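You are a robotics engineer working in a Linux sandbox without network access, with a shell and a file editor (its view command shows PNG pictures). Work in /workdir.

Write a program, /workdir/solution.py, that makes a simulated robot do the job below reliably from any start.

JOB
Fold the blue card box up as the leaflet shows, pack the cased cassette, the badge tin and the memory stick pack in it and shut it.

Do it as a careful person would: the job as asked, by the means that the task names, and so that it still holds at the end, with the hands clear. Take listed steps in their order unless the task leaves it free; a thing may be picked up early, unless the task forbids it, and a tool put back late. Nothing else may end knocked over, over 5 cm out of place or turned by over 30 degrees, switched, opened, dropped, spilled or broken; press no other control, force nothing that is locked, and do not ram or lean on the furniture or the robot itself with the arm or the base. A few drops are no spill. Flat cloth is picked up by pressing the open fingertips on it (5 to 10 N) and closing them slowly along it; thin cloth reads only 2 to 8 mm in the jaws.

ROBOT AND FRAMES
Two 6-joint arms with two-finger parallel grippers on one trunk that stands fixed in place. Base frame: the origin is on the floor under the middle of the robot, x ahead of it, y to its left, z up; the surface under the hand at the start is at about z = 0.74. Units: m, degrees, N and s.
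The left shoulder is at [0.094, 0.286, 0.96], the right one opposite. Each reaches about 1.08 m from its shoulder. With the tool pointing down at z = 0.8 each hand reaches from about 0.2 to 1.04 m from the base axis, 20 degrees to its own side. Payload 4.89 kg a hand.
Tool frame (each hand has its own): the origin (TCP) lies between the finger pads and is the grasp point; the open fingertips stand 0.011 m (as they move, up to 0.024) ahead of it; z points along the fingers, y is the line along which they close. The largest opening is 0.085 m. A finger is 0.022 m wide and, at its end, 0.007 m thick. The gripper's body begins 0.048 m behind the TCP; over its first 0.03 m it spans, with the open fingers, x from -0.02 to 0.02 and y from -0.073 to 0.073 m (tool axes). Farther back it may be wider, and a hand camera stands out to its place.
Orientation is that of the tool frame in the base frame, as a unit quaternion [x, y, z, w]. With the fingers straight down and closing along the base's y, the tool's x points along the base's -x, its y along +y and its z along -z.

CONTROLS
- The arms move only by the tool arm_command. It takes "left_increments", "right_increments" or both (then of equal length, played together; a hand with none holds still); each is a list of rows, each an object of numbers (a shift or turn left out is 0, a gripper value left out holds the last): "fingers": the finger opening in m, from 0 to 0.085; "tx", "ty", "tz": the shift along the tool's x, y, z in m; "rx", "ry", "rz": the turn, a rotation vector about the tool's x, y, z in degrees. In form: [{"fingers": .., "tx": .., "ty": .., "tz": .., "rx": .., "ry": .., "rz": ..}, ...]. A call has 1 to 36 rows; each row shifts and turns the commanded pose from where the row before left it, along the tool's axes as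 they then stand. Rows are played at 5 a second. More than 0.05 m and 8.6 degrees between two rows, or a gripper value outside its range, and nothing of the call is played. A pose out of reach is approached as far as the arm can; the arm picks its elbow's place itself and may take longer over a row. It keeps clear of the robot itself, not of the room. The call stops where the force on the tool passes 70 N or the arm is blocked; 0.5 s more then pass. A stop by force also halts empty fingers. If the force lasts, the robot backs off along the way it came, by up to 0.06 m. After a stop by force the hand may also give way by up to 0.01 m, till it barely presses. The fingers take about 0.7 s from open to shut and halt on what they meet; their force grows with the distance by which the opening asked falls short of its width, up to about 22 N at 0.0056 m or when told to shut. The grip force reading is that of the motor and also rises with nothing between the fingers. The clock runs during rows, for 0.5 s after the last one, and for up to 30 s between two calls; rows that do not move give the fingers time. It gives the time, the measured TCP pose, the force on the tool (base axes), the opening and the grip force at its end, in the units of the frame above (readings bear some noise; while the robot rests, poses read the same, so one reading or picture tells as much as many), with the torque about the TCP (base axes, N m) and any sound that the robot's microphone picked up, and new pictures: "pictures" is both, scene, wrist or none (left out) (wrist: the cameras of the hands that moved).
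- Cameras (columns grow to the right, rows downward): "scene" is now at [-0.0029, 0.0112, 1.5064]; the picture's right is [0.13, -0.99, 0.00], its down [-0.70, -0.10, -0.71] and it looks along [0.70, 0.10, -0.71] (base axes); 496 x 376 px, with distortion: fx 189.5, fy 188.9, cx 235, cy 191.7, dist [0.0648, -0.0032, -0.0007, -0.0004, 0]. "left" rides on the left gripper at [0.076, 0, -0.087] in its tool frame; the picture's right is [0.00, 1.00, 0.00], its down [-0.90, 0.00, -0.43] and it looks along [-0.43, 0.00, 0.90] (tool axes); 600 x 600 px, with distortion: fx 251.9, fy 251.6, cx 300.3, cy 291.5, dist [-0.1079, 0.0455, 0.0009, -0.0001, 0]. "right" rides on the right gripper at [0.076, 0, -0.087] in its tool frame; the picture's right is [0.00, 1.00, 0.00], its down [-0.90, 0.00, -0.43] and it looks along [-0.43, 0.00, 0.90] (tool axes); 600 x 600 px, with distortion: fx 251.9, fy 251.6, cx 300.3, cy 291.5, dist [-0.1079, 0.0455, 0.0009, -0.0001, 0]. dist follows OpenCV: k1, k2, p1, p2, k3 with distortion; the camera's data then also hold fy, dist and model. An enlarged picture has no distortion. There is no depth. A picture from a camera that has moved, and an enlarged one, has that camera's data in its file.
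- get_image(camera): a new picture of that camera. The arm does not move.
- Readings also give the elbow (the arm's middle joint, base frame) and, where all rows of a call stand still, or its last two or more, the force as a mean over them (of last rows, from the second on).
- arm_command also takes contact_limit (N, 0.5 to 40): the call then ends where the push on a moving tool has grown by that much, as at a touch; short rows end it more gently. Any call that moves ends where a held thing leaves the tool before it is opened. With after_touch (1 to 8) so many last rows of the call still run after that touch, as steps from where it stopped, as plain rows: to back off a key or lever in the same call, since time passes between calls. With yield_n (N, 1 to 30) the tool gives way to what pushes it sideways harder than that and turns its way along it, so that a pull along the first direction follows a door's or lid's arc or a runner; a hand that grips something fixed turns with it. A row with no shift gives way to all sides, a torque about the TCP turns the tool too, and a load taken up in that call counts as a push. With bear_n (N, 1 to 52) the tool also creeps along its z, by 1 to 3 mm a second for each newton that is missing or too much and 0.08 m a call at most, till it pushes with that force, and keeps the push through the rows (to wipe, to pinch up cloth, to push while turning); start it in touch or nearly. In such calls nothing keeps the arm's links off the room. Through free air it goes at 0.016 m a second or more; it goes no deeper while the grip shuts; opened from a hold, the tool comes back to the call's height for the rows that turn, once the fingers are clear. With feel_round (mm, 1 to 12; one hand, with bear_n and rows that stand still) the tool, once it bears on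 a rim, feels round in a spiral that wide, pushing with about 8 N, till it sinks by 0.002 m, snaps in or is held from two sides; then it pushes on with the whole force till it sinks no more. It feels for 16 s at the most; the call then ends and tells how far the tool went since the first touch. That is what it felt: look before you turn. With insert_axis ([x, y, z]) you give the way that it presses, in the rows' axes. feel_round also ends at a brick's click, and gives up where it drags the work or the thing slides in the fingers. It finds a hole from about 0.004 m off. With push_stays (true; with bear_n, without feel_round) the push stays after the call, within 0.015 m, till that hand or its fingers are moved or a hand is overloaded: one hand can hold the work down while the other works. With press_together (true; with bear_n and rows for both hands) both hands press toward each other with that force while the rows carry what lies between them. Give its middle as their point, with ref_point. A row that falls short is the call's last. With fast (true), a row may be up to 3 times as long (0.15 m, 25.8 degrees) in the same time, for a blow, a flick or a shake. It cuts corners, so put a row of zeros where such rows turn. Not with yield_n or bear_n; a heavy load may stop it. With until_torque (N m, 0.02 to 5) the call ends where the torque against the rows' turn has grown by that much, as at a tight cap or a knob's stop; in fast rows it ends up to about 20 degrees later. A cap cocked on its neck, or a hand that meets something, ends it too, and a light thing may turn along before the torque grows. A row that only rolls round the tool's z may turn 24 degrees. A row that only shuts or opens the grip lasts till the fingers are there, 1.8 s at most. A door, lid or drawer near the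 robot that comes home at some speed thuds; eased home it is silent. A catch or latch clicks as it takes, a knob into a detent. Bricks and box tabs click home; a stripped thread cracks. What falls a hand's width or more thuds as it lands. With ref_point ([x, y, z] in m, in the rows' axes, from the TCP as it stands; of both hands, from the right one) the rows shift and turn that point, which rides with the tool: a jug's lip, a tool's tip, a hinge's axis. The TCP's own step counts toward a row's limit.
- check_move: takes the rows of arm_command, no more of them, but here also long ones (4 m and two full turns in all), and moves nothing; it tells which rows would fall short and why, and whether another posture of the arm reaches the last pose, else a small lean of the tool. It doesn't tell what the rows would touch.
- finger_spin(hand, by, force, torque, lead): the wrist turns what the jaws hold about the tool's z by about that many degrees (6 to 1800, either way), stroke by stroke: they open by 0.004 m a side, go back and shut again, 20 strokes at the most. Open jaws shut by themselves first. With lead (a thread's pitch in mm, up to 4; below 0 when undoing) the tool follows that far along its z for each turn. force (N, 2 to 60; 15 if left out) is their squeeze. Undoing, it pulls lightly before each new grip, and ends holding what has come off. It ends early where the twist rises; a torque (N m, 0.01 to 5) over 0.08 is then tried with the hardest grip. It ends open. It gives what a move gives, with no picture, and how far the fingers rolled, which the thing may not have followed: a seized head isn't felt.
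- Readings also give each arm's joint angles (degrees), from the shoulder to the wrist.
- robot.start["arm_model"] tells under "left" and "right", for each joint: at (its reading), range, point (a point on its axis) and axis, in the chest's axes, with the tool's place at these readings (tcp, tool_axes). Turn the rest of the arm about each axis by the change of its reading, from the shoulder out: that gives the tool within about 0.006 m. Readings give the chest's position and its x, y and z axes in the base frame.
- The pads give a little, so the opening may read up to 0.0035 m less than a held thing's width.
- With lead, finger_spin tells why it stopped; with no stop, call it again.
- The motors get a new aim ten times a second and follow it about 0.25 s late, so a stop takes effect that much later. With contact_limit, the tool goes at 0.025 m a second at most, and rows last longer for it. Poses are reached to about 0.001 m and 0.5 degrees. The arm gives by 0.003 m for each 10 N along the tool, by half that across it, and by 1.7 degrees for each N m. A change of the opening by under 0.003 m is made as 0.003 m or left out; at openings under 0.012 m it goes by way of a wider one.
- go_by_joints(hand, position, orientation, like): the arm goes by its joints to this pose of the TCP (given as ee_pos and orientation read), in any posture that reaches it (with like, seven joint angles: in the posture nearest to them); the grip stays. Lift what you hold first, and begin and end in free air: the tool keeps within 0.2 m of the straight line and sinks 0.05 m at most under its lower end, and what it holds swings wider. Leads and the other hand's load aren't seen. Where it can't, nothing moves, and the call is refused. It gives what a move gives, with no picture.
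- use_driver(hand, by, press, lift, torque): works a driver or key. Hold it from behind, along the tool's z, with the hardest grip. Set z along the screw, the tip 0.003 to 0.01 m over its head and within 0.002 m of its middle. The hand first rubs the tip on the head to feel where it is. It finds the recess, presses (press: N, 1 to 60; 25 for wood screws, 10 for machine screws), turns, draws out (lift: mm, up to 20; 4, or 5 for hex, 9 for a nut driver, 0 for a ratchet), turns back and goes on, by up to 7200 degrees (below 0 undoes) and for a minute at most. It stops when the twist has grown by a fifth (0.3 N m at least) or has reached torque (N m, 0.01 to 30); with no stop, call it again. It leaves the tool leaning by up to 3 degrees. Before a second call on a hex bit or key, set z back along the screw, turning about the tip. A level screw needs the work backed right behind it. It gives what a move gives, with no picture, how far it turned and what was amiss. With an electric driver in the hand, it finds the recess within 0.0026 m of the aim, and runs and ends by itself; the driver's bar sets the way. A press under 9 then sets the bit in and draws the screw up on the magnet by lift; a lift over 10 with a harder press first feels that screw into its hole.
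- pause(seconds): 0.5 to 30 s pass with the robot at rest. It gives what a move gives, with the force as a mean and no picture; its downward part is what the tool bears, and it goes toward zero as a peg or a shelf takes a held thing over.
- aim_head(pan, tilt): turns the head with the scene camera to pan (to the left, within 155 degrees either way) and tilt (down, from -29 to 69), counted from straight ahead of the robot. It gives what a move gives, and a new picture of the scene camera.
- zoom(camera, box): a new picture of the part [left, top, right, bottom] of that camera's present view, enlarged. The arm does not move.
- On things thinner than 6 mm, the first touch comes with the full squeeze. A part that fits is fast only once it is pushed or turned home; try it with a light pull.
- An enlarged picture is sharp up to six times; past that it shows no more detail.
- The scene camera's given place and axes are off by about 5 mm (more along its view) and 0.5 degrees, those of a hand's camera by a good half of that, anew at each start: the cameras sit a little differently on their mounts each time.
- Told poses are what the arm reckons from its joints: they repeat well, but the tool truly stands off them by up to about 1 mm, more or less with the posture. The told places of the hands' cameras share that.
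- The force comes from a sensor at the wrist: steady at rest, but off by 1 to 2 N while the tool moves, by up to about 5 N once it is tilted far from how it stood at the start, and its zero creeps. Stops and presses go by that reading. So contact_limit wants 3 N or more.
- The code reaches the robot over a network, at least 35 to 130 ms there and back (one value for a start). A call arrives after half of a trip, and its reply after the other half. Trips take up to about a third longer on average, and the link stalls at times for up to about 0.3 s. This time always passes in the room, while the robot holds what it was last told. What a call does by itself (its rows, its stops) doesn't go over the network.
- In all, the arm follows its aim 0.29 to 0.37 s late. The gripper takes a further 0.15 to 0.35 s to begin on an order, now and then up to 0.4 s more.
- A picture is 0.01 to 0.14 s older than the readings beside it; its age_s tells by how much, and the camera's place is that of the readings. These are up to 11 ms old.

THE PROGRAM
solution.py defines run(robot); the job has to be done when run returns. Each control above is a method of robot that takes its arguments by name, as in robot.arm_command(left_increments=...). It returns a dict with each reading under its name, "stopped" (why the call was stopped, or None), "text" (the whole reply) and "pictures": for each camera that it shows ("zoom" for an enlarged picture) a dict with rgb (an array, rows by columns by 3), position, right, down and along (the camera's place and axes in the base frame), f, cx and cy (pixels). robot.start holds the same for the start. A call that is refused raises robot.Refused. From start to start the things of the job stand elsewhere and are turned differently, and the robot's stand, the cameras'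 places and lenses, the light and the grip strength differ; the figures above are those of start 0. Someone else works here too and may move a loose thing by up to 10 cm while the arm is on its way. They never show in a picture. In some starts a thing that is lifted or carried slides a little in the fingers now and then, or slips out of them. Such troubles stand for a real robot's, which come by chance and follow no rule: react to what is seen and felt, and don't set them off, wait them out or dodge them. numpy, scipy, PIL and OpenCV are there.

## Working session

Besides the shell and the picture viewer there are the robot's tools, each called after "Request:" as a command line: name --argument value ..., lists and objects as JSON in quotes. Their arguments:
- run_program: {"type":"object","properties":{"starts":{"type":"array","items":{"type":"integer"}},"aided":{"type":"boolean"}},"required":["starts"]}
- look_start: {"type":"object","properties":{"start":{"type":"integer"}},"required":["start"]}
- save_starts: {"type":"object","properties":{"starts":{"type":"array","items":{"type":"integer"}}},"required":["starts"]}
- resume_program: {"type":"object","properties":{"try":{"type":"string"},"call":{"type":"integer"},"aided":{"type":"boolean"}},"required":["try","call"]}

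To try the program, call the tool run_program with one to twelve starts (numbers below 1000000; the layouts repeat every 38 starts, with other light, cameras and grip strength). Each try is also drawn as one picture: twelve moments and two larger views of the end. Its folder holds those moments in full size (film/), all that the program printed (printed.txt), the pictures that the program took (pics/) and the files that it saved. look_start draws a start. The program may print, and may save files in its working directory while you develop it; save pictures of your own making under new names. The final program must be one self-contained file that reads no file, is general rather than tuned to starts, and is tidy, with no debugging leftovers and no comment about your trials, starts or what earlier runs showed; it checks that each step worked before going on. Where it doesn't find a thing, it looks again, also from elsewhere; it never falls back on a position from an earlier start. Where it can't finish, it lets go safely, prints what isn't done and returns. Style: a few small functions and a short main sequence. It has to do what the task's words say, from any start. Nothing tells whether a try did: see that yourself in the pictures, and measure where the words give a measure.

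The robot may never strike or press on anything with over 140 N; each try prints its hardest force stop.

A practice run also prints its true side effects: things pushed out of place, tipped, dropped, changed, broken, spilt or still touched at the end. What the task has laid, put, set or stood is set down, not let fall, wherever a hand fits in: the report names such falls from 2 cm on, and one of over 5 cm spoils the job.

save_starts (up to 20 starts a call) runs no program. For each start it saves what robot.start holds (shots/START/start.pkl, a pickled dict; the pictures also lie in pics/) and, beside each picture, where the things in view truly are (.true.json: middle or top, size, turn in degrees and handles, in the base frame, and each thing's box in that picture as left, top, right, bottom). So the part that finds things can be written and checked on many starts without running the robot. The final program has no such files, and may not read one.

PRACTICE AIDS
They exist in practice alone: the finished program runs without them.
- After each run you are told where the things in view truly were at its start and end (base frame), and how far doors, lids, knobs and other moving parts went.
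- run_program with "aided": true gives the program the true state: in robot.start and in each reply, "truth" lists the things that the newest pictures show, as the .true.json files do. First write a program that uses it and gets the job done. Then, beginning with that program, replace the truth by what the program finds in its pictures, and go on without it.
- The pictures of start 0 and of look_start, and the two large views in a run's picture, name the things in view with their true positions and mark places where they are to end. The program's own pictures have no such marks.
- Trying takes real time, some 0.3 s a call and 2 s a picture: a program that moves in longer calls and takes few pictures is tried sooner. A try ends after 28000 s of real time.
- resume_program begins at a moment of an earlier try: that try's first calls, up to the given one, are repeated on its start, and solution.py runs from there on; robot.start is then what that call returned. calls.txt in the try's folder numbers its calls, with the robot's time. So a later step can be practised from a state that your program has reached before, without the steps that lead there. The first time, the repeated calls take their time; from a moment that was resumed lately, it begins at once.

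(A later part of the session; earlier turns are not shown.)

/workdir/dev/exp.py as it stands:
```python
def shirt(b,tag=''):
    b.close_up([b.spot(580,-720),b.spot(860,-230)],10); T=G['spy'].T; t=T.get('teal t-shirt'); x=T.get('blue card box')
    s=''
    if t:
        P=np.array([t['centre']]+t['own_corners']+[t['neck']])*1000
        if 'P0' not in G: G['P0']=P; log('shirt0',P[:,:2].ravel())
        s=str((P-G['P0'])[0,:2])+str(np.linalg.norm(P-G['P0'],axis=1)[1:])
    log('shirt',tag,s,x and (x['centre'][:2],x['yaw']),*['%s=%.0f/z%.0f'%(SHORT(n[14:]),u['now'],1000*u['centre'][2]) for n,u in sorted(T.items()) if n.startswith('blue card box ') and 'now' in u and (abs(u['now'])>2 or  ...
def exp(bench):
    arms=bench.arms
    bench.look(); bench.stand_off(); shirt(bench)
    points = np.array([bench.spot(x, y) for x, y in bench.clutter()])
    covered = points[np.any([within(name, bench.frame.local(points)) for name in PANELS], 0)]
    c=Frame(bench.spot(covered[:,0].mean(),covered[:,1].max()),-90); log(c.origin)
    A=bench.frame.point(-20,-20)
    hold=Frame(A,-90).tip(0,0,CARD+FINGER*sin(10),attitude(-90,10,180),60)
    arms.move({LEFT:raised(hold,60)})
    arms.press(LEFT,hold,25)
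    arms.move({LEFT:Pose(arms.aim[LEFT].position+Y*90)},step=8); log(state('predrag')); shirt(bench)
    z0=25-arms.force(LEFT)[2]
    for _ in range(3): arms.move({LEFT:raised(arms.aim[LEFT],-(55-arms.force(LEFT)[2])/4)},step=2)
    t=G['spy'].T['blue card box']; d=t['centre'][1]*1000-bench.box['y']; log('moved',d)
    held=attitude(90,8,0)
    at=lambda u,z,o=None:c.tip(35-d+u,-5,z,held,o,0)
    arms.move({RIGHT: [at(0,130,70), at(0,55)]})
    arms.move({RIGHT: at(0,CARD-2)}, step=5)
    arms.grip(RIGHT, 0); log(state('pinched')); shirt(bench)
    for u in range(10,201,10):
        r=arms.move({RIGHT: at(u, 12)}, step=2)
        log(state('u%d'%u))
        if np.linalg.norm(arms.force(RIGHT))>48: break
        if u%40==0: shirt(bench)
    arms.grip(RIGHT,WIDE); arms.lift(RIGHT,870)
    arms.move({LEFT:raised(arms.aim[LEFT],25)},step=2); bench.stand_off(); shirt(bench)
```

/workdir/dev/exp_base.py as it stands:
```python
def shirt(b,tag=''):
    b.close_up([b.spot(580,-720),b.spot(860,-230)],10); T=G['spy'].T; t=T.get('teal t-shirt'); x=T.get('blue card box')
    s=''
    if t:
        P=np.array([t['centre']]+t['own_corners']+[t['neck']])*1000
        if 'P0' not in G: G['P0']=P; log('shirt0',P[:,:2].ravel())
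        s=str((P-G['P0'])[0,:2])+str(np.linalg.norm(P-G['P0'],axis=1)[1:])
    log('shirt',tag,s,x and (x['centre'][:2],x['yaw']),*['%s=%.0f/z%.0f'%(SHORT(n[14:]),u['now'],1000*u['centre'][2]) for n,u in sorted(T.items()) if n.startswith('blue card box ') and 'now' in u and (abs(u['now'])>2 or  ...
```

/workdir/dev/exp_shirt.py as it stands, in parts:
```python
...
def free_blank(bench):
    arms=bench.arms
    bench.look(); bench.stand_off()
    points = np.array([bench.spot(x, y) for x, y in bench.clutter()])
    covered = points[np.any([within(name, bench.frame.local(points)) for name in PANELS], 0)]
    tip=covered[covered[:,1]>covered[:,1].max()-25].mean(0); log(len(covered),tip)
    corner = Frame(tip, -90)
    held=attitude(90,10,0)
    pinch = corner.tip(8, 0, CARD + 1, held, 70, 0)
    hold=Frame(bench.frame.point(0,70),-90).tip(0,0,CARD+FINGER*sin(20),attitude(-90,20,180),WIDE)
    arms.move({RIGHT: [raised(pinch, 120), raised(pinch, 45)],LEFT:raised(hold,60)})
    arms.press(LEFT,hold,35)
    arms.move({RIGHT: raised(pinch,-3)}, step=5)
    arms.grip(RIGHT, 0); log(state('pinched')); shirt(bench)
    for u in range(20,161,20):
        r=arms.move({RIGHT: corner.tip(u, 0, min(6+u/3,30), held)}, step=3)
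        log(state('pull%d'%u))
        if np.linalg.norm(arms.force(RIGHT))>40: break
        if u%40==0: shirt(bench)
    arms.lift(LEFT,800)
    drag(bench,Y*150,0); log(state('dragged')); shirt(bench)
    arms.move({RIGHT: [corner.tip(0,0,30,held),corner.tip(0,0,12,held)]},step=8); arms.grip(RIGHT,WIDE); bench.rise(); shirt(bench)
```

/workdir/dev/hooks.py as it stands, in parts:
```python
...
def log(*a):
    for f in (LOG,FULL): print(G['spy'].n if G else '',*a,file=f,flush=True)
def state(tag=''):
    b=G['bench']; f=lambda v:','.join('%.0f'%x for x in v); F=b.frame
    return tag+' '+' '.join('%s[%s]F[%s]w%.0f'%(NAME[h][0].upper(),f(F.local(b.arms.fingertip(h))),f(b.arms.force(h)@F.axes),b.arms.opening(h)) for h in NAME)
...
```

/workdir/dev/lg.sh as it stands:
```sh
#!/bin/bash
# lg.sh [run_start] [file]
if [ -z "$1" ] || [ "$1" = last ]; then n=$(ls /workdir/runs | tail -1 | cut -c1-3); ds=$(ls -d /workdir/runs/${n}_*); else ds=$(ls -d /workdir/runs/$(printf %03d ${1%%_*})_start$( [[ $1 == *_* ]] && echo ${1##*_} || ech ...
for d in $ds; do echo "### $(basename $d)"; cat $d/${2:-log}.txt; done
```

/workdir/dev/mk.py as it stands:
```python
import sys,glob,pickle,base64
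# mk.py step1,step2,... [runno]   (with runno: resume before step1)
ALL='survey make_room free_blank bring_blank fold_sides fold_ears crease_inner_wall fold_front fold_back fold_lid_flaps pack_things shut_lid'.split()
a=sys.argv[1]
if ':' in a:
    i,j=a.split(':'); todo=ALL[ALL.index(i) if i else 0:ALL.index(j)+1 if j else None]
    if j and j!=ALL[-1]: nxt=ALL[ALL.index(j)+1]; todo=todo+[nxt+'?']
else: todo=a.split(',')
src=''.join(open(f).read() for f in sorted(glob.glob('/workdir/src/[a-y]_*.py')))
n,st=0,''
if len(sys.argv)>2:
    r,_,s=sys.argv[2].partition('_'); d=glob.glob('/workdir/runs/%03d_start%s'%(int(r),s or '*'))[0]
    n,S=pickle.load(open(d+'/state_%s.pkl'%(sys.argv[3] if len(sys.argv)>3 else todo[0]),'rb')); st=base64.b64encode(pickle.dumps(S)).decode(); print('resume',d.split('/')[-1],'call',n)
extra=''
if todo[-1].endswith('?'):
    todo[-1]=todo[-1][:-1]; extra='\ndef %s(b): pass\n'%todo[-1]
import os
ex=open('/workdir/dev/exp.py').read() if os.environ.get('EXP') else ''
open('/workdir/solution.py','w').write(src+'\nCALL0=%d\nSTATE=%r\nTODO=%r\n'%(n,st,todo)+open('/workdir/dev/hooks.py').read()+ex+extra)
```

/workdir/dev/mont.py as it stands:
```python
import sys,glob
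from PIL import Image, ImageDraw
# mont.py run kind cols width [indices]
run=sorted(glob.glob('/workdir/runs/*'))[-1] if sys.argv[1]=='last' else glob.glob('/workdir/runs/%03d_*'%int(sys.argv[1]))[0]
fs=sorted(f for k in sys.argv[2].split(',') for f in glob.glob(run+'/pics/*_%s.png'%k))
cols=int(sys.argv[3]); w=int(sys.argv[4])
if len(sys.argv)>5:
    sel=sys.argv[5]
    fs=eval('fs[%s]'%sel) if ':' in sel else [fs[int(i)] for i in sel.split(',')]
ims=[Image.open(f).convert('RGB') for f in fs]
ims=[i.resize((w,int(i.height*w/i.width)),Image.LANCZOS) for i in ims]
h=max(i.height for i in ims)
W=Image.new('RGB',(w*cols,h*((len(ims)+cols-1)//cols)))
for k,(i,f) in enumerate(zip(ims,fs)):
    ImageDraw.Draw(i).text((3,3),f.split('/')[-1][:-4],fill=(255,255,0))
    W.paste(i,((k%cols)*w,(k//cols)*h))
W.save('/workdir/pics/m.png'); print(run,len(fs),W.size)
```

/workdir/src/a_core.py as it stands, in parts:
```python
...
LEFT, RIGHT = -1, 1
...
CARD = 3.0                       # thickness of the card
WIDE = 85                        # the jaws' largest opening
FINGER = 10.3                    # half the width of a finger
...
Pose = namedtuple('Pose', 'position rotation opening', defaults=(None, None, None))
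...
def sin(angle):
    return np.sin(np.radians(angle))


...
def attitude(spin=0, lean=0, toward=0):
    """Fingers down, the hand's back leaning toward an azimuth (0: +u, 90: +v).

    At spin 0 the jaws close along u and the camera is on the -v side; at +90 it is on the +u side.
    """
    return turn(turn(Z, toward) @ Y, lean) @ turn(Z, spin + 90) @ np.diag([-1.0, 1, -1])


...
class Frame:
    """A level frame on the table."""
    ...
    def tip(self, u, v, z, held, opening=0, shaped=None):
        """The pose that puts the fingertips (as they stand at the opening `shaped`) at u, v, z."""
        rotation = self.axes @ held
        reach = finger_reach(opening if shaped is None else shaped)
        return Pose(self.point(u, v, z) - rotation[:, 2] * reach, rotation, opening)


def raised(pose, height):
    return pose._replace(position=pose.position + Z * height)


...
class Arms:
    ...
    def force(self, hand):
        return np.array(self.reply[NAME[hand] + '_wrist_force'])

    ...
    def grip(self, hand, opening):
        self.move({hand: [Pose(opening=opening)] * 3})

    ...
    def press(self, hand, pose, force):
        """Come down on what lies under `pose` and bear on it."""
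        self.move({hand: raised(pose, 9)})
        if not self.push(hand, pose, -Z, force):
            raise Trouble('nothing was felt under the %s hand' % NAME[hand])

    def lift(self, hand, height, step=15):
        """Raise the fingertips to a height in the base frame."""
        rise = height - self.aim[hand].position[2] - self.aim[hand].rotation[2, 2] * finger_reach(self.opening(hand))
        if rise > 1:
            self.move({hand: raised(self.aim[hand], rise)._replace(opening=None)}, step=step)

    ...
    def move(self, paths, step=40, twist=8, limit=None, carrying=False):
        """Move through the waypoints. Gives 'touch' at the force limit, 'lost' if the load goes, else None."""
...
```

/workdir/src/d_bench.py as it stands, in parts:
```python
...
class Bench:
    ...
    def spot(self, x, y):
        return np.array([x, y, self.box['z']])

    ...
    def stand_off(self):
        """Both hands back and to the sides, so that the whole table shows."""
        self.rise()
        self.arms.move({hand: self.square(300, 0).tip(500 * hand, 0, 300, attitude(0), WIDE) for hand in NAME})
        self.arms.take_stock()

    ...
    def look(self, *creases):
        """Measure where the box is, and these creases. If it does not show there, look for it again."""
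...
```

Request:
resume_program --try "048_start47" --call 111 --aided true

```text
start 47: the program ran to its end; ended at 315 s after 51 calls; force stops 0; side effects: merch tee was pushed out of place; picture: runs/058_start47/film.png
truly, at the start (base frame, m): blue card box middle [0.646, -0.172, 0.742], turned 162.0 degrees; cased cassette middle [0.687, 0.114, 0.775], turned -18.0 degrees; blue card box inside top [0.645, -0.174, 0.744], turned 162.0 degrees; badge tin middle [0.476, 0.132, 0.749], turned -93.0 degrees; memory stick pack middle [0.803, 0.103, 0.748], turned 52.0 degrees; cover nut middle [0.654, 0.39, 0.855], turned -90.0 degrees; head cover middle [0.654, 0.39, 0.827], turned -90.0 degrees; tape echo mix knob middle [0.6, 0.306, 0.778], turned to 135.0 degrees (shut 0.0, open 270.0); tape echo repeat knob middle [0.6, 0.348, 0.778], turned to 135.0 degrees (shut 0.0, open 270.0); tape echo middle [0.689, 0.39, 0.8], turned -90.0 degrees; tape echo time knob middle [0.6, 0.39, 0.778], turned to 135.0 degrees (shut 0.0, open 270.0); blue card box left lid wing middle [0.687, -0.393, 0.743], turned to -0.0 degrees (shut 90.0, open 0.0); teal t-shirt middle [0.674, -0.508, 0.767], its own corners (two of the hem, then the upper outer ends) [[0.62, -0.531, 0.746], [0.646, -0.484, 0.742], [0.684, -0.541, 0.741], [0.672, -0.361, 0.748]], the middle of its top edge [0.715, -0.47, 0.742], 20% lying open; blue card box lid middle [0.585, -0.356, 0.743], turned to -0.0 degrees (shut 90.0, open 0.0); blue card box left back ear middle [0.727, -0.303, 0.743], turned to -0.0 degrees (shut 90.0, open 0.0); blue card box back wall middle [0.614, -0.266, 0.743], turned to 0.1 degrees (shut 90.0, open 0.0)
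truly, at the end (base frame, m): blue card box middle [0.751, -0.536, 0.759], turned -143.0 degrees; cased cassette middle [0.488, 0.382, 0.775], turned 0.0 degrees; blue card box inside top [0.752, -0.538, 0.76], turned -143.0 degrees; badge tin middle [0.488, 0.291, 0.749], turned -101.0 degrees; memory stick pack middle [0.489, 0.201, 0.748], turned 0.0 degrees; blue card box right front ear middle [0.595, -0.528, 0.757], turned to 1.0 degrees (shut 90.0, open 0.0); cover nut middle [0.654, 0.39, 0.855], turned -90.0 degrees; tape echo time knob middle [0.6, 0.39, 0.778], turned to 135.0 degrees (shut 0.0, open 270.0); cracked pinch roller middle [0.59, 0.58, 0.747], turned -90.0 degrees; head cover middle [0.654, 0.39, 0.827], turned -90.0 degrees; tape echo repeat knob middle [0.6, 0.348, 0.778], turned to 135.0 degrees (shut 0.0, open 270.0); tape echo mix knob middle [0.6, 0.306, 0.778], turned to 135.0 degrees (shut 0.0, open 270.0)
truly, parts that move: tape echo mix knob turns from 0 (shut) to 270 (open) degrees: 135 at the start, 135 to 135 on the way, 135 at the end; tape echo repeat knob turns from 0 (shut) to 270 (open) degrees: 135 at the start, 135 to 135 on the way, 135 at the end; tape echo time knob turns from 0 (shut) to 270 (open) degrees: 135 at the start, 135 to 135 on the way, 135 at the end; blue card box left lid wing turns from 90 (shut) to 0 (open) degrees: -0 at the start, -1 to 1.7 on the way, 0.2 at the end; blue card box lid turns from 90 (shut) to 0 (open) degrees: -0 at the start, -1.6 to 0.2 on the way, -0.4 at the end; blue card box left back ear turns from 90 (shut) to 0 (open) degrees: -0 at the start, -0.1 to 0.4 on the way, -0.1 at the end; blue card box back wall turns from 90 (shut) to 0 (open) degrees: 0.1 at the start, 0.1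 to 1.6 on the way, 0.3 at the end; blue card box right front ear turns from 90 (shut) to 0 (open) degrees: 0.2 at the start, 0.2 to 1.3 on the way, 1 at the end
```

```bash
cd /workdir; dev/lg.sh; python3 dev/mont.py last zoom 3 400 -6:
```

```text
### 058_start47
111 == exp t=0
113 look 0.72 644.9,-172.3,-198.4 T(646,-172,162,0)
115 shirt   ([0.646, -0.172], 162.0) lf=-0/z745
116 [ 655.9 -380.   739.6]
122 predrag L[9,-106,-2]F[-1,3,10]w64 R[224,419,301]F[-0,-0,-0]w85
123 shirt   ([0.648, -0.104], 163.0)
126 moved 68.28444366818599
129 pinched L[8,-106,-18]F[-1,2,24]w88 R[-61,164,7]F[2,-0,15]w3
130 shirt0 [ 672. -488.  619. -525.  644. -482.  684. -540.  675. -303.  714. -459.]
130 shirt  [0. 0.][0. 0. 0. 0. 0.] ([0.648, -0.103], 163.0)
131 u10 L[8,-106,-18]F[0,2,24]w88 R[-63,173,12]F[-1,-1,-1]w3
132 u20 L[8,-106,-18]F[0,2,25]w88 R[-66,183,11]F[-0,-1,-0]w3
133 u30 L[8,-106,-18]F[-0,2,24]w88 R[-70,192,12]F[0,-2,-0]w3
134 u40 L[8,-106,-18]F[-0,3,24]w88 R[-72,201,12]F[1,-3,0]w3
135 shirt  [ 0. -4.][ 1.7  1.   0.  31.4  0. ] ([0.648, -0.103], 163.0) llw=1/z744 lf=0/z745
136 u50 L[8,-106,-18]F[-1,3,24]w88 R[-75,210,12]F[2,-6,-0]w3
137 u60 L[7,-106,-18]F[-3,5,23]w88 R[-77,217,12]F[4,-13,-0]w3
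138 u70 L[7,-105,-19]F[-4,8,22]w88 R[-80,226,12]F[3,-16,0]w3
139 u80 L[7,-103,-19]F[-5,11,21]w88 R[-83,233,12]F[4,-21,0]w3
140 shirt  [ -1. -17.][10.4 10.8  1.  63.5  6.7] ([0.649, -0.114], 165.0) llw=1/z745 lid=-1/z744 lf=-2/z745
141 u90 L[8,-104,-19]F[-4,10,22]w88 R[-86,245,12]F[4,-16,0]w3
142 u100 L[8,-104,-19]F[-3,10,22]w88 R[-90,253,12]F[4,-17,0]w3
143 u110 L[8,-103,-19]F[-4,12,21]w88 R[-92,261,12]F[5,-21,0]w3
144 u120 L[8,-105,-19]F[-1,8,23]w88 R[-96,273,11]F[4,-16,0]w3
145 shirt  [ -1. -48.][ 40.3  39.6  14.3 102.3  35.4] ([0.647, -0.152], 165.0) llw=-1/z745 lid=-1/z745 lf=-3/z745
146 u130 L[8,-104,-20]F[-3,11,21]w88 R[-99,282,12]F[5,-17,0]w3
147 u140 L[8,-104,-20]F[-3,10,22]w88 R[-103,293,12]F[3,-16,0]w3
148 u150 L[8,-104,-20]F[-3,11,21]w88 R[-106,301,12]F[5,-19,0]w3
149 u160 L[8,-103,-20]F[-4,11,21]w88 R[-109,310,12]F[5,-21,0]w3
150 shirt  [  1. -82.][ 74.1  73.3  46.3 136.5  66.2] ([0.647, -0.185], 165.0) llw=-0/z746 lid=-0/z746 lf=-2/z746
151 u170 L[8,-104,-20]F[-2,10,21]w88 R[-112,321,12]F[5,-17,-0]w3
152 u180 L[8,-104,-20]F[-3,11,22]w88 R[-116,331,13]F[4,-16,0]w3
153 u190 L[8,-104,-20]F[-3,10,22]w88 R[-119,340,13]F[5,-16,-0]w3
154 u200 L[8,-103,-20]F[-3,11,22]w88 R[-122,349,12]F[5,-19,0]w3
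155 shirt  [   3. -120.][114.  111.3  80.6 178.3 101.1] ([0.648, -0.225], 165.0) llw=0/z747 ls=0/z744 lid=-0/z747 lf=-3/z747 rs=0/z744
159   STOP stopped in row 3 (left hand): the held thing left the tool; the commanded pose is now the 
162 shirt   ([0.751, -0.536], -143.0) rfe=1/z757
162 done t=315
/workdir/runs/058_start47 6 (1200, 604)
```

View /workdir/pics/m.png

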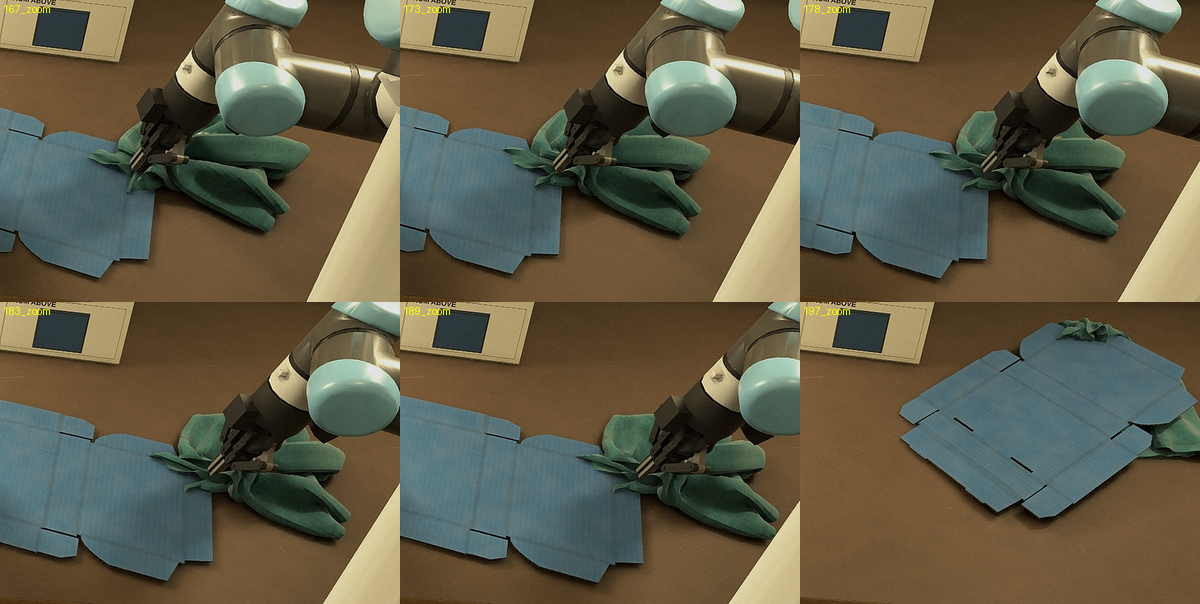

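```bash
cd /workdir; for r in 036_start13 042_start10 048_start47; do echo $r; grep -E "==|FAILED|Trouble|done" runs/$r/log.txt | tr '\n' ';'; echo; done; python3 - <<'E'
from PIL import Image, ImageDraw
import glob
rows=[]
for r in '036_start13 042_start10 048_start47'.split():
    fs=sorted(glob.glob('runs/%s/pics/*_zoom.png'%r)); fs=fs[-30:]
    sel=[fs[int(i*(len(fs)-1)/7)] for i in range(8)]
    rows+=sel
W=Image.new('RGB',(1400,265*6))
for k,f in enumerate(rows):
    i=Image.open(f).convert('RGB').resize((350,265)); ImageDraw.Draw(i).text((3,3),f[5:-9],fill=(255,255,0)); W.paste(i,((k%4)*350,(k//4)*265))
W.save('pics/m.png')
E
```

```text
036_start13
0 == survey t=0;23 == make_room t=43;90 == bring_blank t=185;243 FAILED Traceback (most recent call last):;    raise Trouble('the cameras do not agree on where the blank lies');<run_path>.Trouble: the cameras do not agree on where the blank lies;
042_start10
0 == survey t=0;23 == make_room t=42;90 == bring_blank t=182;214 == fold_sides t=390;318 == fold_ears t=644;375 == stop t=777;375 done t=777;
048_start47
0 == survey t=0;23 == make_room t=44;111 == bring_blank t=223;247 FAILED Traceback (most recent call last):;    raise Trouble('the cameras do not agree on where the blank lies');<run_path>.Trouble: the cameras do not agree on where the blank lies;
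```

View /workdir/pics/m.png

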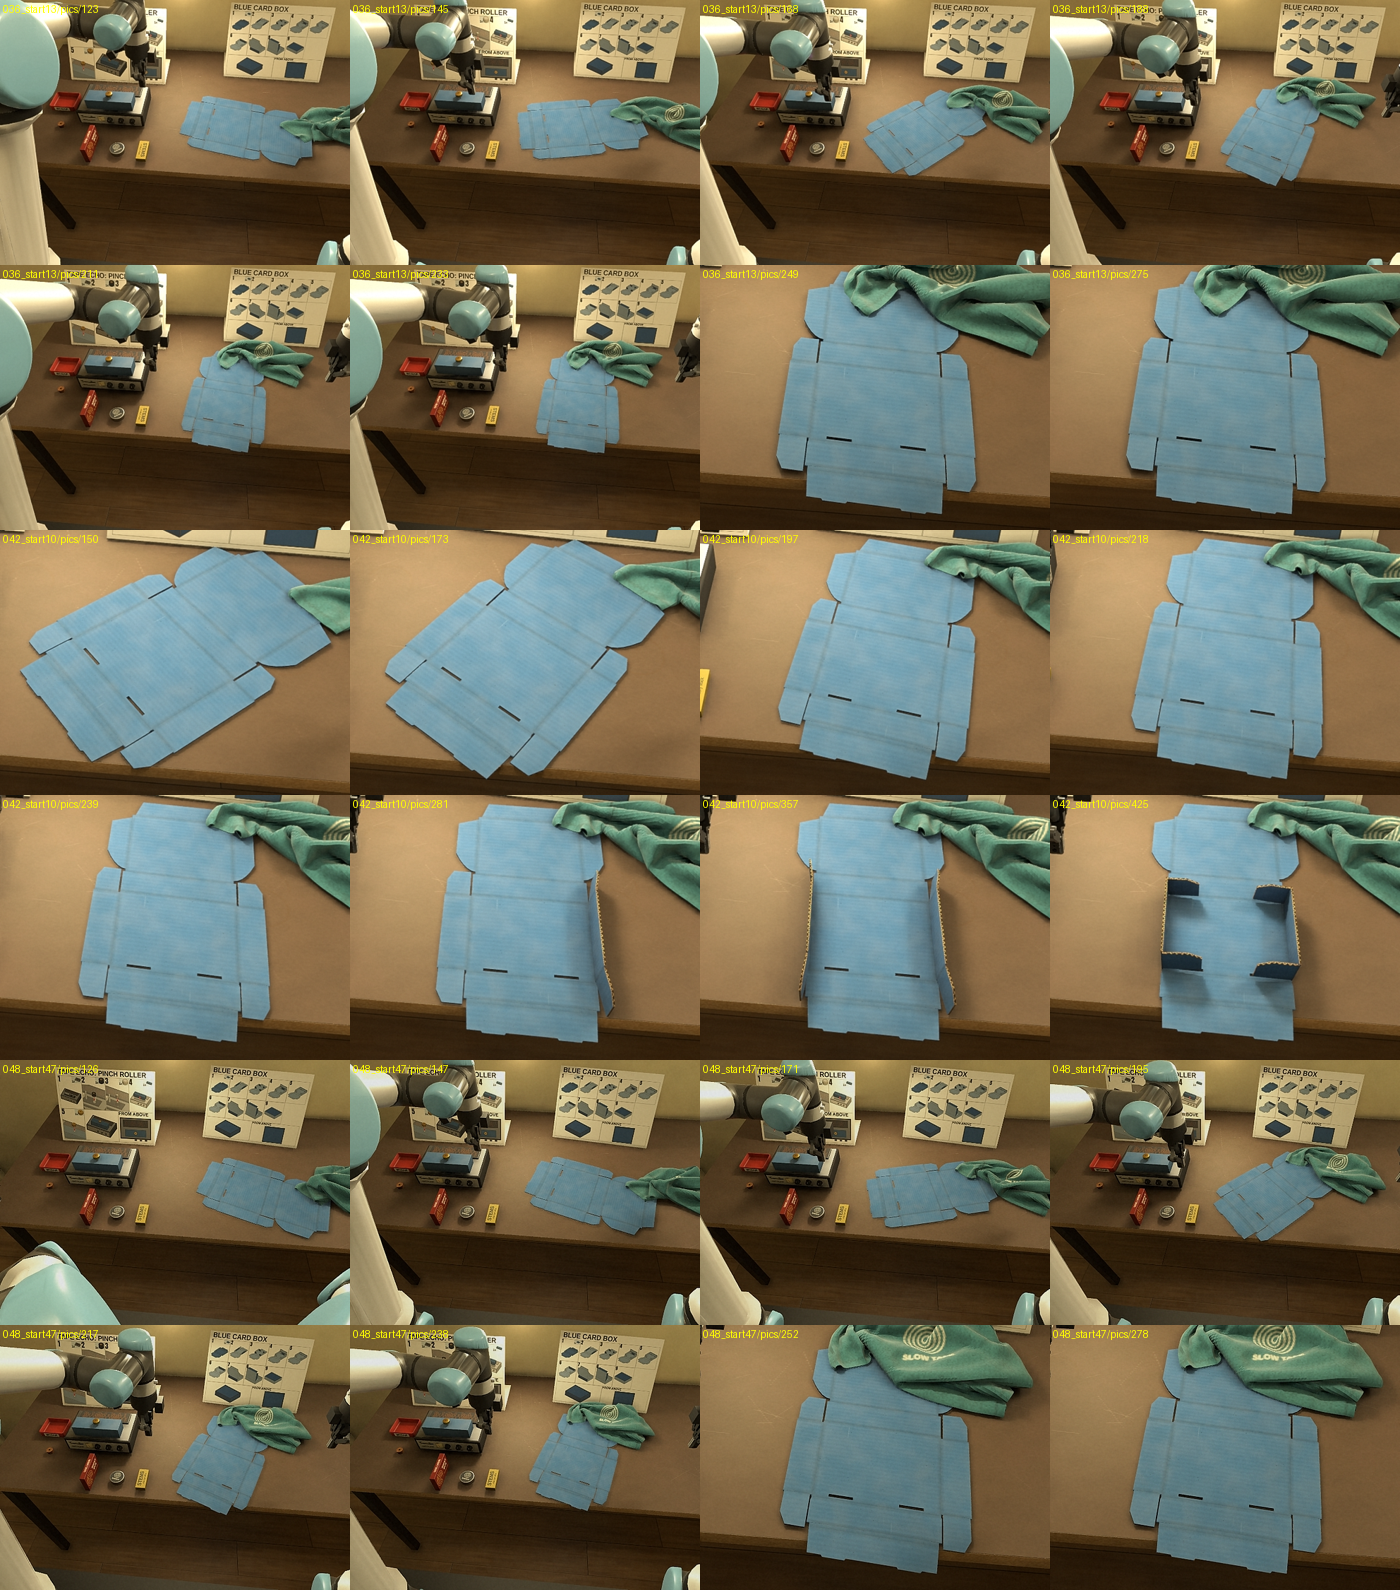

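```bash
cd /workdir; python3 - <<'E'
s=open('dev/exp.py').read()
s=s.replace("CARD+FINGER*sin(10),attitude(-90,10,180),60)","CARD+FINGER*sin(20),attitude(-90,20,180),WIDE)")
s=s.replace("range(10,201,10)","range(40,201,10)")
open('dev/exp.py','w').write(s)
E
EXP=1 python3 dev/mk.py exp 48_47 bring_blank
```

```text
resume 048_start47 call 111
```

Request:
resume_program --try "048_start47" --call 111 --aided true

```text
start 47: the program ran to its end; ended at 310 s after 50 calls; force stops 0; side effects: merch tee was pushed out of place; picture: runs/059_start47/film.png
truly, at the start (base frame, m): blue card box middle [0.646, -0.172, 0.742], turned 162.0 degrees; cased cassette middle [0.687, 0.114, 0.775], turned -18.0 degrees; blue card box inside top [0.645, -0.174, 0.744], turned 162.0 degrees; badge tin middle [0.476, 0.132, 0.749], turned -93.0 degrees; memory stick pack middle [0.803, 0.103, 0.748], turned 52.0 degrees; cover nut middle [0.654, 0.39, 0.855], turned -90.0 degrees; head cover middle [0.654, 0.39, 0.827], turned -90.0 degrees; tape echo mix knob middle [0.6, 0.306, 0.778], turned to 135.0 degrees (shut 0.0, open 270.0); tape echo repeat knob middle [0.6, 0.348, 0.778], turned to 135.0 degrees (shut 0.0, open 270.0); tape echo middle [0.689, 0.39, 0.8], turned -90.0 degrees; tape echo time knob middle [0.6, 0.39, 0.778], turned to 135.0 degrees (shut 0.0, open 270.0); blue card box left lid wing middle [0.687, -0.393, 0.743], turned to -0.0 degrees (shut 90.0, open 0.0); teal t-shirt middle [0.674, -0.508, 0.767], its own corners (two of the hem, then the upper outer ends) [[0.62, -0.531, 0.746], [0.646, -0.484, 0.742], [0.684, -0.541, 0.741], [0.672, -0.361, 0.748]], the middle of its top edge [0.715, -0.47, 0.742], 20% lying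 open; blue card box lid middle [0.585, -0.356, 0.743], turned to -0.0 degrees (shut 90.0, open 0.0); blue card box left back ear middle [0.727, -0.303, 0.743], turned to -0.0 degrees (shut 90.0, open 0.0); blue card box back wall middle [0.614, -0.266, 0.743], turned to 0.1 degrees (shut 90.0, open 0.0)
truly, at the end (base frame, m): blue card box middle [0.694, -0.209, 0.742], turned 178.0 degrees; cased cassette middle [0.488, 0.382, 0.775], turned 0.0 degrees; blue card box inside top [0.694, -0.211, 0.743], turned 178.0 degrees; badge tin middle [0.488, 0.291, 0.749], turned -101.0 degrees; memory stick pack middle [0.489, 0.201, 0.748], turned 0.0 degrees; cover nut middle [0.654, 0.39, 0.855], turned -90.0 degrees; tape echo time knob middle [0.6, 0.39, 0.778], turned to 135.0 degrees (shut 0.0, open 270.0); blue card box right lid wing middle [0.578, -0.401, 0.747], turned to -0.0 degrees (shut 90.0, open 0.0); cracked pinch roller middle [0.59, 0.58, 0.747], turned -90.0 degrees; head cover middle [0.654, 0.39, 0.827], turned -90.0 degrees; tape echo repeat knob middle [0.6, 0.348, 0.778], turned to 135.0 degrees (shut 0.0, open 270.0)
truly, parts that move: tape echo mix knob turns from 0 (shut) to 270 (open) degrees: 135 at the start, 135 to 135 on the way, 135 at the end; tape echo repeat knob turns from 0 (shut) to 270 (open) degrees: 135 at the start, 135 to 135 on the way, 135 at the end; tape echo time knob turns from 0 (shut) to 270 (open) degrees: 135 at the start, 135 to 135 on the way, 135 at the end; blue card box left lid wing turns from 90 (shut) to 0 (open) degrees: -0 at the start, -1.2 to 0.8 on the way, 0.8 at the end; blue card box lid turns from 90 (shut) to 0 (open) degrees: -0 at the start, -1.1 to 0.4 on the way, -0.7 at the end; blue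 card box left back ear turns from 90 (shut) to 0 (open) degrees: -0 at the start, -0 to 0.4 on the way, 0.3 at the end; blue card box back wall turns from 90 (shut) to 0 (open) degrees: 0.1 at the start, 0.1 to 2 on the way, 1.5 at the end; blue card box right front ear turns from 90 (shut) to 0 (open) degrees: 0.2 at the start, 0.2 to 0.4 on the way, 0.4 at the end
```

```bash
cd /workdir; dev/lg.sh; python3 dev/mont.py last zoom 3 400 -6:
```

```text
### 059_start47
111 == exp t=0
113 look 0.72 644.9,-172.3,-198.4 T(646,-172,162,0)
115 shirt   ([0.646, -0.172], 162.0) lf=-0/z745
116 [ 655.7 -380.   739.6]
123 predrag L[6,-102,5]F[-3,8,21]w88 R[224,420,300]F[-0,-0,-0]w85
124 shirt   ([0.649, -0.105], 163.0)
127 moved 67.28444366818599
130 pinched L[5,-103,5]F[2,6,51]w88 R[-60,167,7]F[5,1,18]w3
131 shirt0 [ 672. -489.  619. -525.  645. -482.  684. -540.  673. -307.  713. -460.]
131 shirt  [0. 0.][0. 0. 0. 0. 0.] ([0.649, -0.105], 163.0)
132 u40 L[5,-103,5]F[2,6,52]w88 R[-71,202,11]F[3,-4,-1]w3
133 shirt  [ 0. -4.][ 1.7  1.4  0.  30.7  0. ] ([0.65, -0.105], 163.0) lf=0/z744
134 u50 L[5,-103,5]F[2,6,52]w88 R[-73,210,11]F[7,-8,-0]w3
135 u60 L[5,-103,5]F[0,7,51]w88 R[-76,218,11]F[7,-12,-0]w3
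136 u70 L[4,-103,5]F[-1,8,51]w88 R[-79,224,11]F[9,-21,0]w3
137 u80 L[4,-102,5]F[-3,11,51]w88 R[-81,231,11]F[10,-30,0]w3
138 shirt  [ -2. -14.][ 9.8  9.8  0.  51.4  3.6] ([0.651, -0.107], 164.0) llw=-0/z744 lid=-1/z744 lf=-3/z744
139 u90 L[4,-102,5]F[-2,12,51]w88 R[-88,245,12]F[0,-18,-1]w2
140 u100 L[4,-101,5]F[-2,15,50]w88 R[-89,251,11]F[4,-28,-1]w2
141 u110 L[4,-100,5]F[-2,14,51]w88 R[-96,270,12]F[-0,-1,-0]w0
142 u120 L[4,-101,5]F[-2,14,50]w88 R[-99,280,12]F[-0,-2,-0]w0
143 shirt  [-10. -25.][31.8 31.9  0.  58.7  8.1] ([0.65, -0.107], 163.0) llw=1/z746 lf=-1/z749
144   STOP stopped in row 5 (right hand): the held thing left the tool; the commanded pose is now the
145 u130 L[4,-102,5]F[-1,10,54]w88 R[-101,289,13]F[-1,-0,-0]w0
146 u140 L[4,-102,5]F[-2,10,54]w88 R[-104,298,12]F[-0,-1,-0]w0
147 u150 L[4,-102,5]F[-1,9,54]w88 R[-107,308,13]F[-1,-0,-0]w0
148 u160 L[4,-102,5]F[-1,9,54]w88 R[-110,318,13]F[-0,-0,-0]w0
149 shirt  [-14. -28.][39.8 40.4  0.  57.4  8.1] ([0.65, -0.107], 163.0) lf=-1/z749
150 u170 L[4,-102,5]F[-1,9,53]w88 R[-114,327,13]F[-0,-0,0]w0
151 u180 L[4,-102,5]F[-1,9,54]w88 R[-117,336,14]F[-1,-1,0]w0
152 u190 L[4,-102,5]F[-1,9,53]w88 R[-120,345,13]F[0,-2,-0]w0
153 u200 L[4,-102,5]F[-2,8,54]w88 R[-123,354,13]F[1,-3,1]w0
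154 shirt  [-16. -42.][59.6 56.6  2.  57.4 15.8] ([0.65, -0.106], 163.0)
158   STOP stopped in row 3 (left hand): the held thing left the tool; the commanded pose is now the 
161 shirt   ([0.694, -0.209], 178.0) rlw=-0/z747
161 done t=310
/workdir/runs/059_start47 6 (1200, 604)
```

View /workdir/pics/m.png

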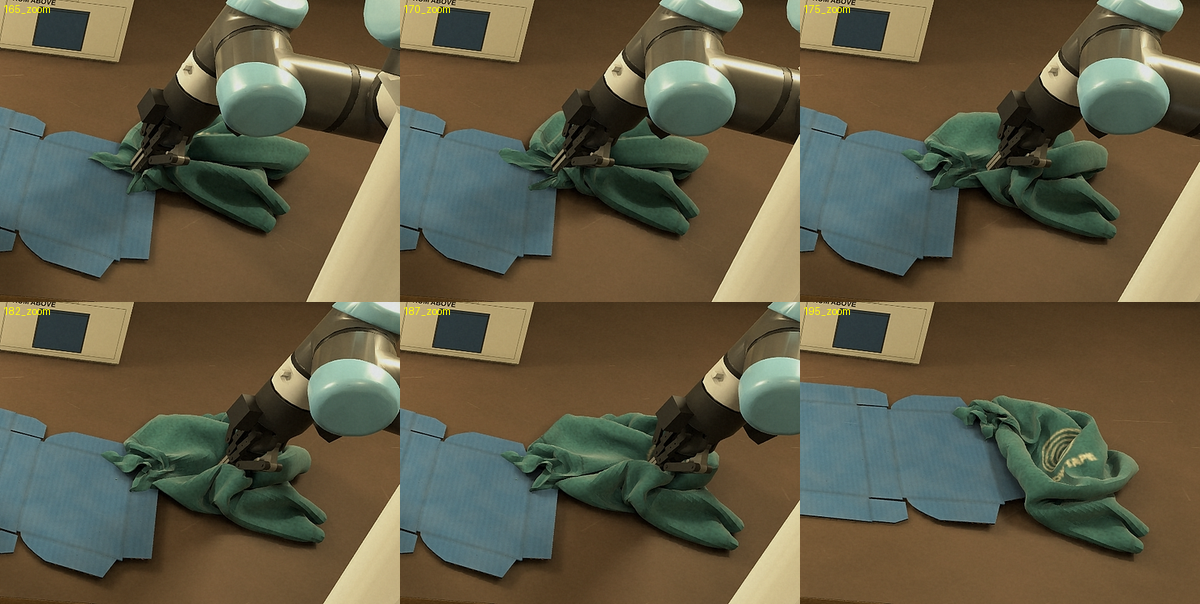

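```bash
cd /workdir; cp dev/exp_base.py dev/exp.py; cat >> dev/exp.py <<'E'
def exp(bench):
    arms=bench.arms
    bench.look(); bench.stand_off(); shirt(bench)
    c=Frame(bench.spot(655,-380),-90)
    hold=c.tip(5,-42,CARD+5,attitude(45,35,225),0)
    arms.move({LEFT:raised(hold,60)})
    arms.press(LEFT,hold,25)
    arms.move({LEFT:Pose(arms.aim[LEFT].position+Y*70)},step=8); log(state('predrag')); shirt(bench)
    for _ in range(3): arms.move({LEFT:raised(arms.aim[LEFT],-(45-arms.force(LEFT)[2])/4)},step=2)
    t=G['spy'].T['blue card box']; d=t['centre'][1]*1000-bench.box['y']; log('moved',d)
    held=attitude(135,8,45)
    at=lambda u,z,o=None:c.tip(30-d+u,-3,z,held,o,0)
    arms.move({RIGHT: [at(0,130,60), at(0,55)]})
    arms.move({RIGHT: at(0,CARD)}, step=5)
    arms.grip(RIGHT, 0); log(state('pinched')); shirt(bench)
    for z in range(15,151,7):
        r=arms.move({RIGHT: at(0, z)}, step=2)
        log(state('up%d'%z))
        if np.linalg.norm(arms.force(RIGHT))>50 or np.linalg.norm(arms.force(LEFT))>63: break
        if z%28==15: shirt(bench)
    shirt(bench)
    arms.move({RIGHT: at(d,30)},step=8); arms.grip(RIGHT,WIDE); arms.lift(RIGHT,870)
    arms.move({LEFT:raised(arms.aim[LEFT],20)},step=2); bench.stand_off(); shirt(bench)
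E
EXP=1 python3 dev/mk.py exp 48_47 bring_blank
```

```text
resume 048_start47 call 111
```

Request:
resume_program --try "048_start47" --call 111 --aided true

```text
start 47: the program ran to its end; ended at 257 s after 18 calls; force stops 1, the hardest at 70 N; side effects: set box lid is still touched; picture: runs/060_start47/film.png
truly, at the start (base frame, m): blue card box middle [0.646, -0.172, 0.742], turned 162.0 degrees; cased cassette middle [0.687, 0.114, 0.775], turned -18.0 degrees; blue card box inside top [0.645, -0.174, 0.744], turned 162.0 degrees; badge tin middle [0.476, 0.132, 0.749], turned -93.0 degrees; memory stick pack middle [0.803, 0.103, 0.748], turned 52.0 degrees; cover nut middle [0.654, 0.39, 0.855], turned -90.0 degrees; head cover middle [0.654, 0.39, 0.827], turned -90.0 degrees; tape echo mix knob middle [0.6, 0.306, 0.778], turned to 135.0 degrees (shut 0.0, open 270.0); tape echo repeat knob middle [0.6, 0.348, 0.778], turned to 135.0 degrees (shut 0.0, open 270.0); tape echo middle [0.689, 0.39, 0.8], turned -90.0 degrees; tape echo time knob middle [0.6, 0.39, 0.778], turned to 135.0 degrees (shut 0.0, open 270.0); blue card box left lid wing middle [0.687, -0.393, 0.743], turned to -0.0 degrees (shut 90.0, open 0.0); teal t-shirt middle [0.674, -0.508, 0.767], its own corners (two of the hem, then the upper outer ends) [[0.62, -0.531, 0.746], [0.646, -0.484, 0.742], [0.684, -0.541, 0.741], [0.672, -0.361, 0.748]], the middle of its top edge [0.715, -0.47, 0.742], 20% lying open; blue card box lid middle [0.585, -0.356, 0.743], turned to -0.0 degrees (shut 90.0, open 0.0); blue card box left back ear middle [0.727, -0.303, 0.743], turned to -0.0 degrees (shut 90.0, open 0.0); blue card box back wall middle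 [0.614, -0.266, 0.743], turned to 0.1 degrees (shut 90.0, open 0.0)
truly, at the end (base frame, m): blue card box middle [0.646, -0.102, 0.744], turned 163.0 degrees; cased cassette middle [0.488, 0.382, 0.775], turned 0.0 degrees; blue card box inside top [0.645, -0.104, 0.745], turned 163.0 degrees; badge tin middle [0.488, 0.291, 0.749], turned -101.0 degrees; memory stick pack middle [0.489, 0.201, 0.748], turned 0.0 degrees; blue card box lid middle [0.588, -0.287, 0.743], turned to 0.1 degrees (shut 90.0, open 0.0); blue card box left lid wing middle [0.691, -0.322, 0.746], turned to 0.3 degrees (shut 90.0, open 0.0); blue card box lid flap middle [0.561, -0.372, 0.744], turned to 1.1 degrees (shut 90.0, open 0.0); blue card box back wall middle [0.616, -0.197, 0.744], turned to -0.2 degrees (shut 90.0, open 0.0); blue card box right lid wing middle [0.483, -0.257, 0.742], turned to 1.4 degrees (shut 90.0, open 0.0); blue card box left back ear middle [0.729, -0.232, 0.747], turned to 1.3 degrees (shut 90.0, open 0.0); teal t-shirt middle [0.67, -0.486, 0.764], its own corners (two of the hem, then the upper outer ends) [[0.617, -0.523, 0.745], [0.643, -0.482, 0.742], [0.684, -0.54, 0.741], [0.678, -0.31, 0.75]], the middle of its top edge [0.714, -0.46, 0.742], 25% lying open; blue card box left side middle [0.759, -0.138, 0.746], turned to 0.1 degrees (shut 90.0, open 0.0); blue card box right side middle [0.532, -0.067, 0.742], turned to 1.2 degrees (shut 90.0, open 0.0); blue card box front wall middle [0.675, -0.008, 0.744], turned to 0.1 degrees (shut 90.0, open 0.0); blue card box left front ear middle [0.79, -0.041, 0.746], turned to -0.1 degrees (shut 90.0, open 0.0)
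truly, parts that move: tape echo mix knob turns from 0 (shut) to 270 (open) degrees: 135 at the start, 135 to 135 on the way, 135 at the end; tape echo repeat knob turns from 0 (shut) to 270 (open) degrees: 135 at the start, 135 to 135 on the way, 135 at the end; tape echo time knob turns from 0 (shut) to 270 (open) degrees: 135 at the start, 135 to 135 on the way, 135 at the end; blue card box left lid wing turns from 90 (shut) to 0 (open) degrees: -0 at the start, -0 to 2.6 on the way, 0.3 at the end; blue card box lid turns from 90 (shut) to 0 (open) degrees: -0 at the start, -0 to 0.5 on the way, 0.1 at the end; blue card box left back ear turns from 90 (shut) to 0 (open) degrees: -0 at the start, -0 to 1.3 on the way, 1.3 at the end; blue card box back wall turns from 90 (shut) to 0 (open) degrees: 0.1 at the start, -0.2 to 0.8 on the way, -0.2 at the end; blue card box right front ear turns from 90 (shut) to 0 (open) degrees: 0.2 at the start, 0.2 to 0.2 on the way, 0.2 at the end
FAILED in exp Trouble('an arm was stopped: stopped in row 7 (left hand): the force on the tool passed its limit at 70 N (the readings are from after the stop); the commanded pose is now the measured one')
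```

```bash
cd /workdir; dev/lg.sh; python3 dev/mont.py last zoom 3 400 -6:
```

```text
### 060_start47
111 == exp t=0
113 look 0.72 644.9,-172.3,-198.4 T(646,-172,162,0)
115 shirt   ([0.646, -0.172], 162.0) lf=-0/z745
123 predrag L[-19,147,5]F[-3,7,23]w0 R[224,420,301]F[-1,-0,-0]w85
124 shirt0 [ 668. -486.  617. -523.  643. -482.  684. -540.  670. -299.  713. -460.]
124 shirt  [0. 0.][0. 0. 0. 0. 0.] ([0.646, -0.107], 162.0)
127 moved 65.28444366818599
129   STOP stopped in row 7 (left hand): the force on the tool passed its limit at 70 N (the readings
129 FAILED Traceback (most recent call last):
  File "solution.py", line 1461, in run
    try: st(b)
         ~~^^^
  File "solution.py", line 1487, in exp
    arms.move({RIGHT: at(0,CARD)}, step=5)
    ~~~~~~~~~^^^^^^^^^^^^^^^^^^^^^^^^^^^^^
  File "solution.py", line 1431, in w
    r=fn(*a,**k); after(r,*a,**k); return r
  File "solution.py", line 209, in move
    raise Trouble('an arm was stopped: ' + stop)
<run_path>.Trouble: an arm was stopped: stopped in row 7 (left hand): the force on the tool passed its limit at 70 N (the readings are from after the stop); the commanded pose is now the measured one

/workdir/runs/060_start47 3 (1200, 302)
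```

View /workdir/pics/m.png

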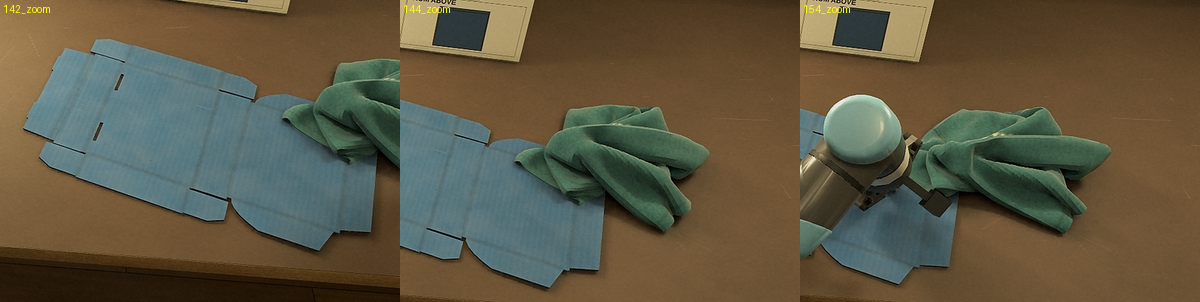

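```bash
cd /workdir; sed -i 's/hold=c.tip(5,-42,CARD+5,attitude(45,35,225),0)/hold=c.tip(0,-45,CARD+6,attitude(-45,35,225),0)/; s/held=attitude(135,8,45)/held=attitude(135,18,45)/; s/at(0,CARD)}, step=5/at(0,CARD+3)}, step=5/' dev/exp.py; EXP=1 python3 dev/mk.py exp 48_47 bring_blank
```

```text
resume 048_start47 call 111
```

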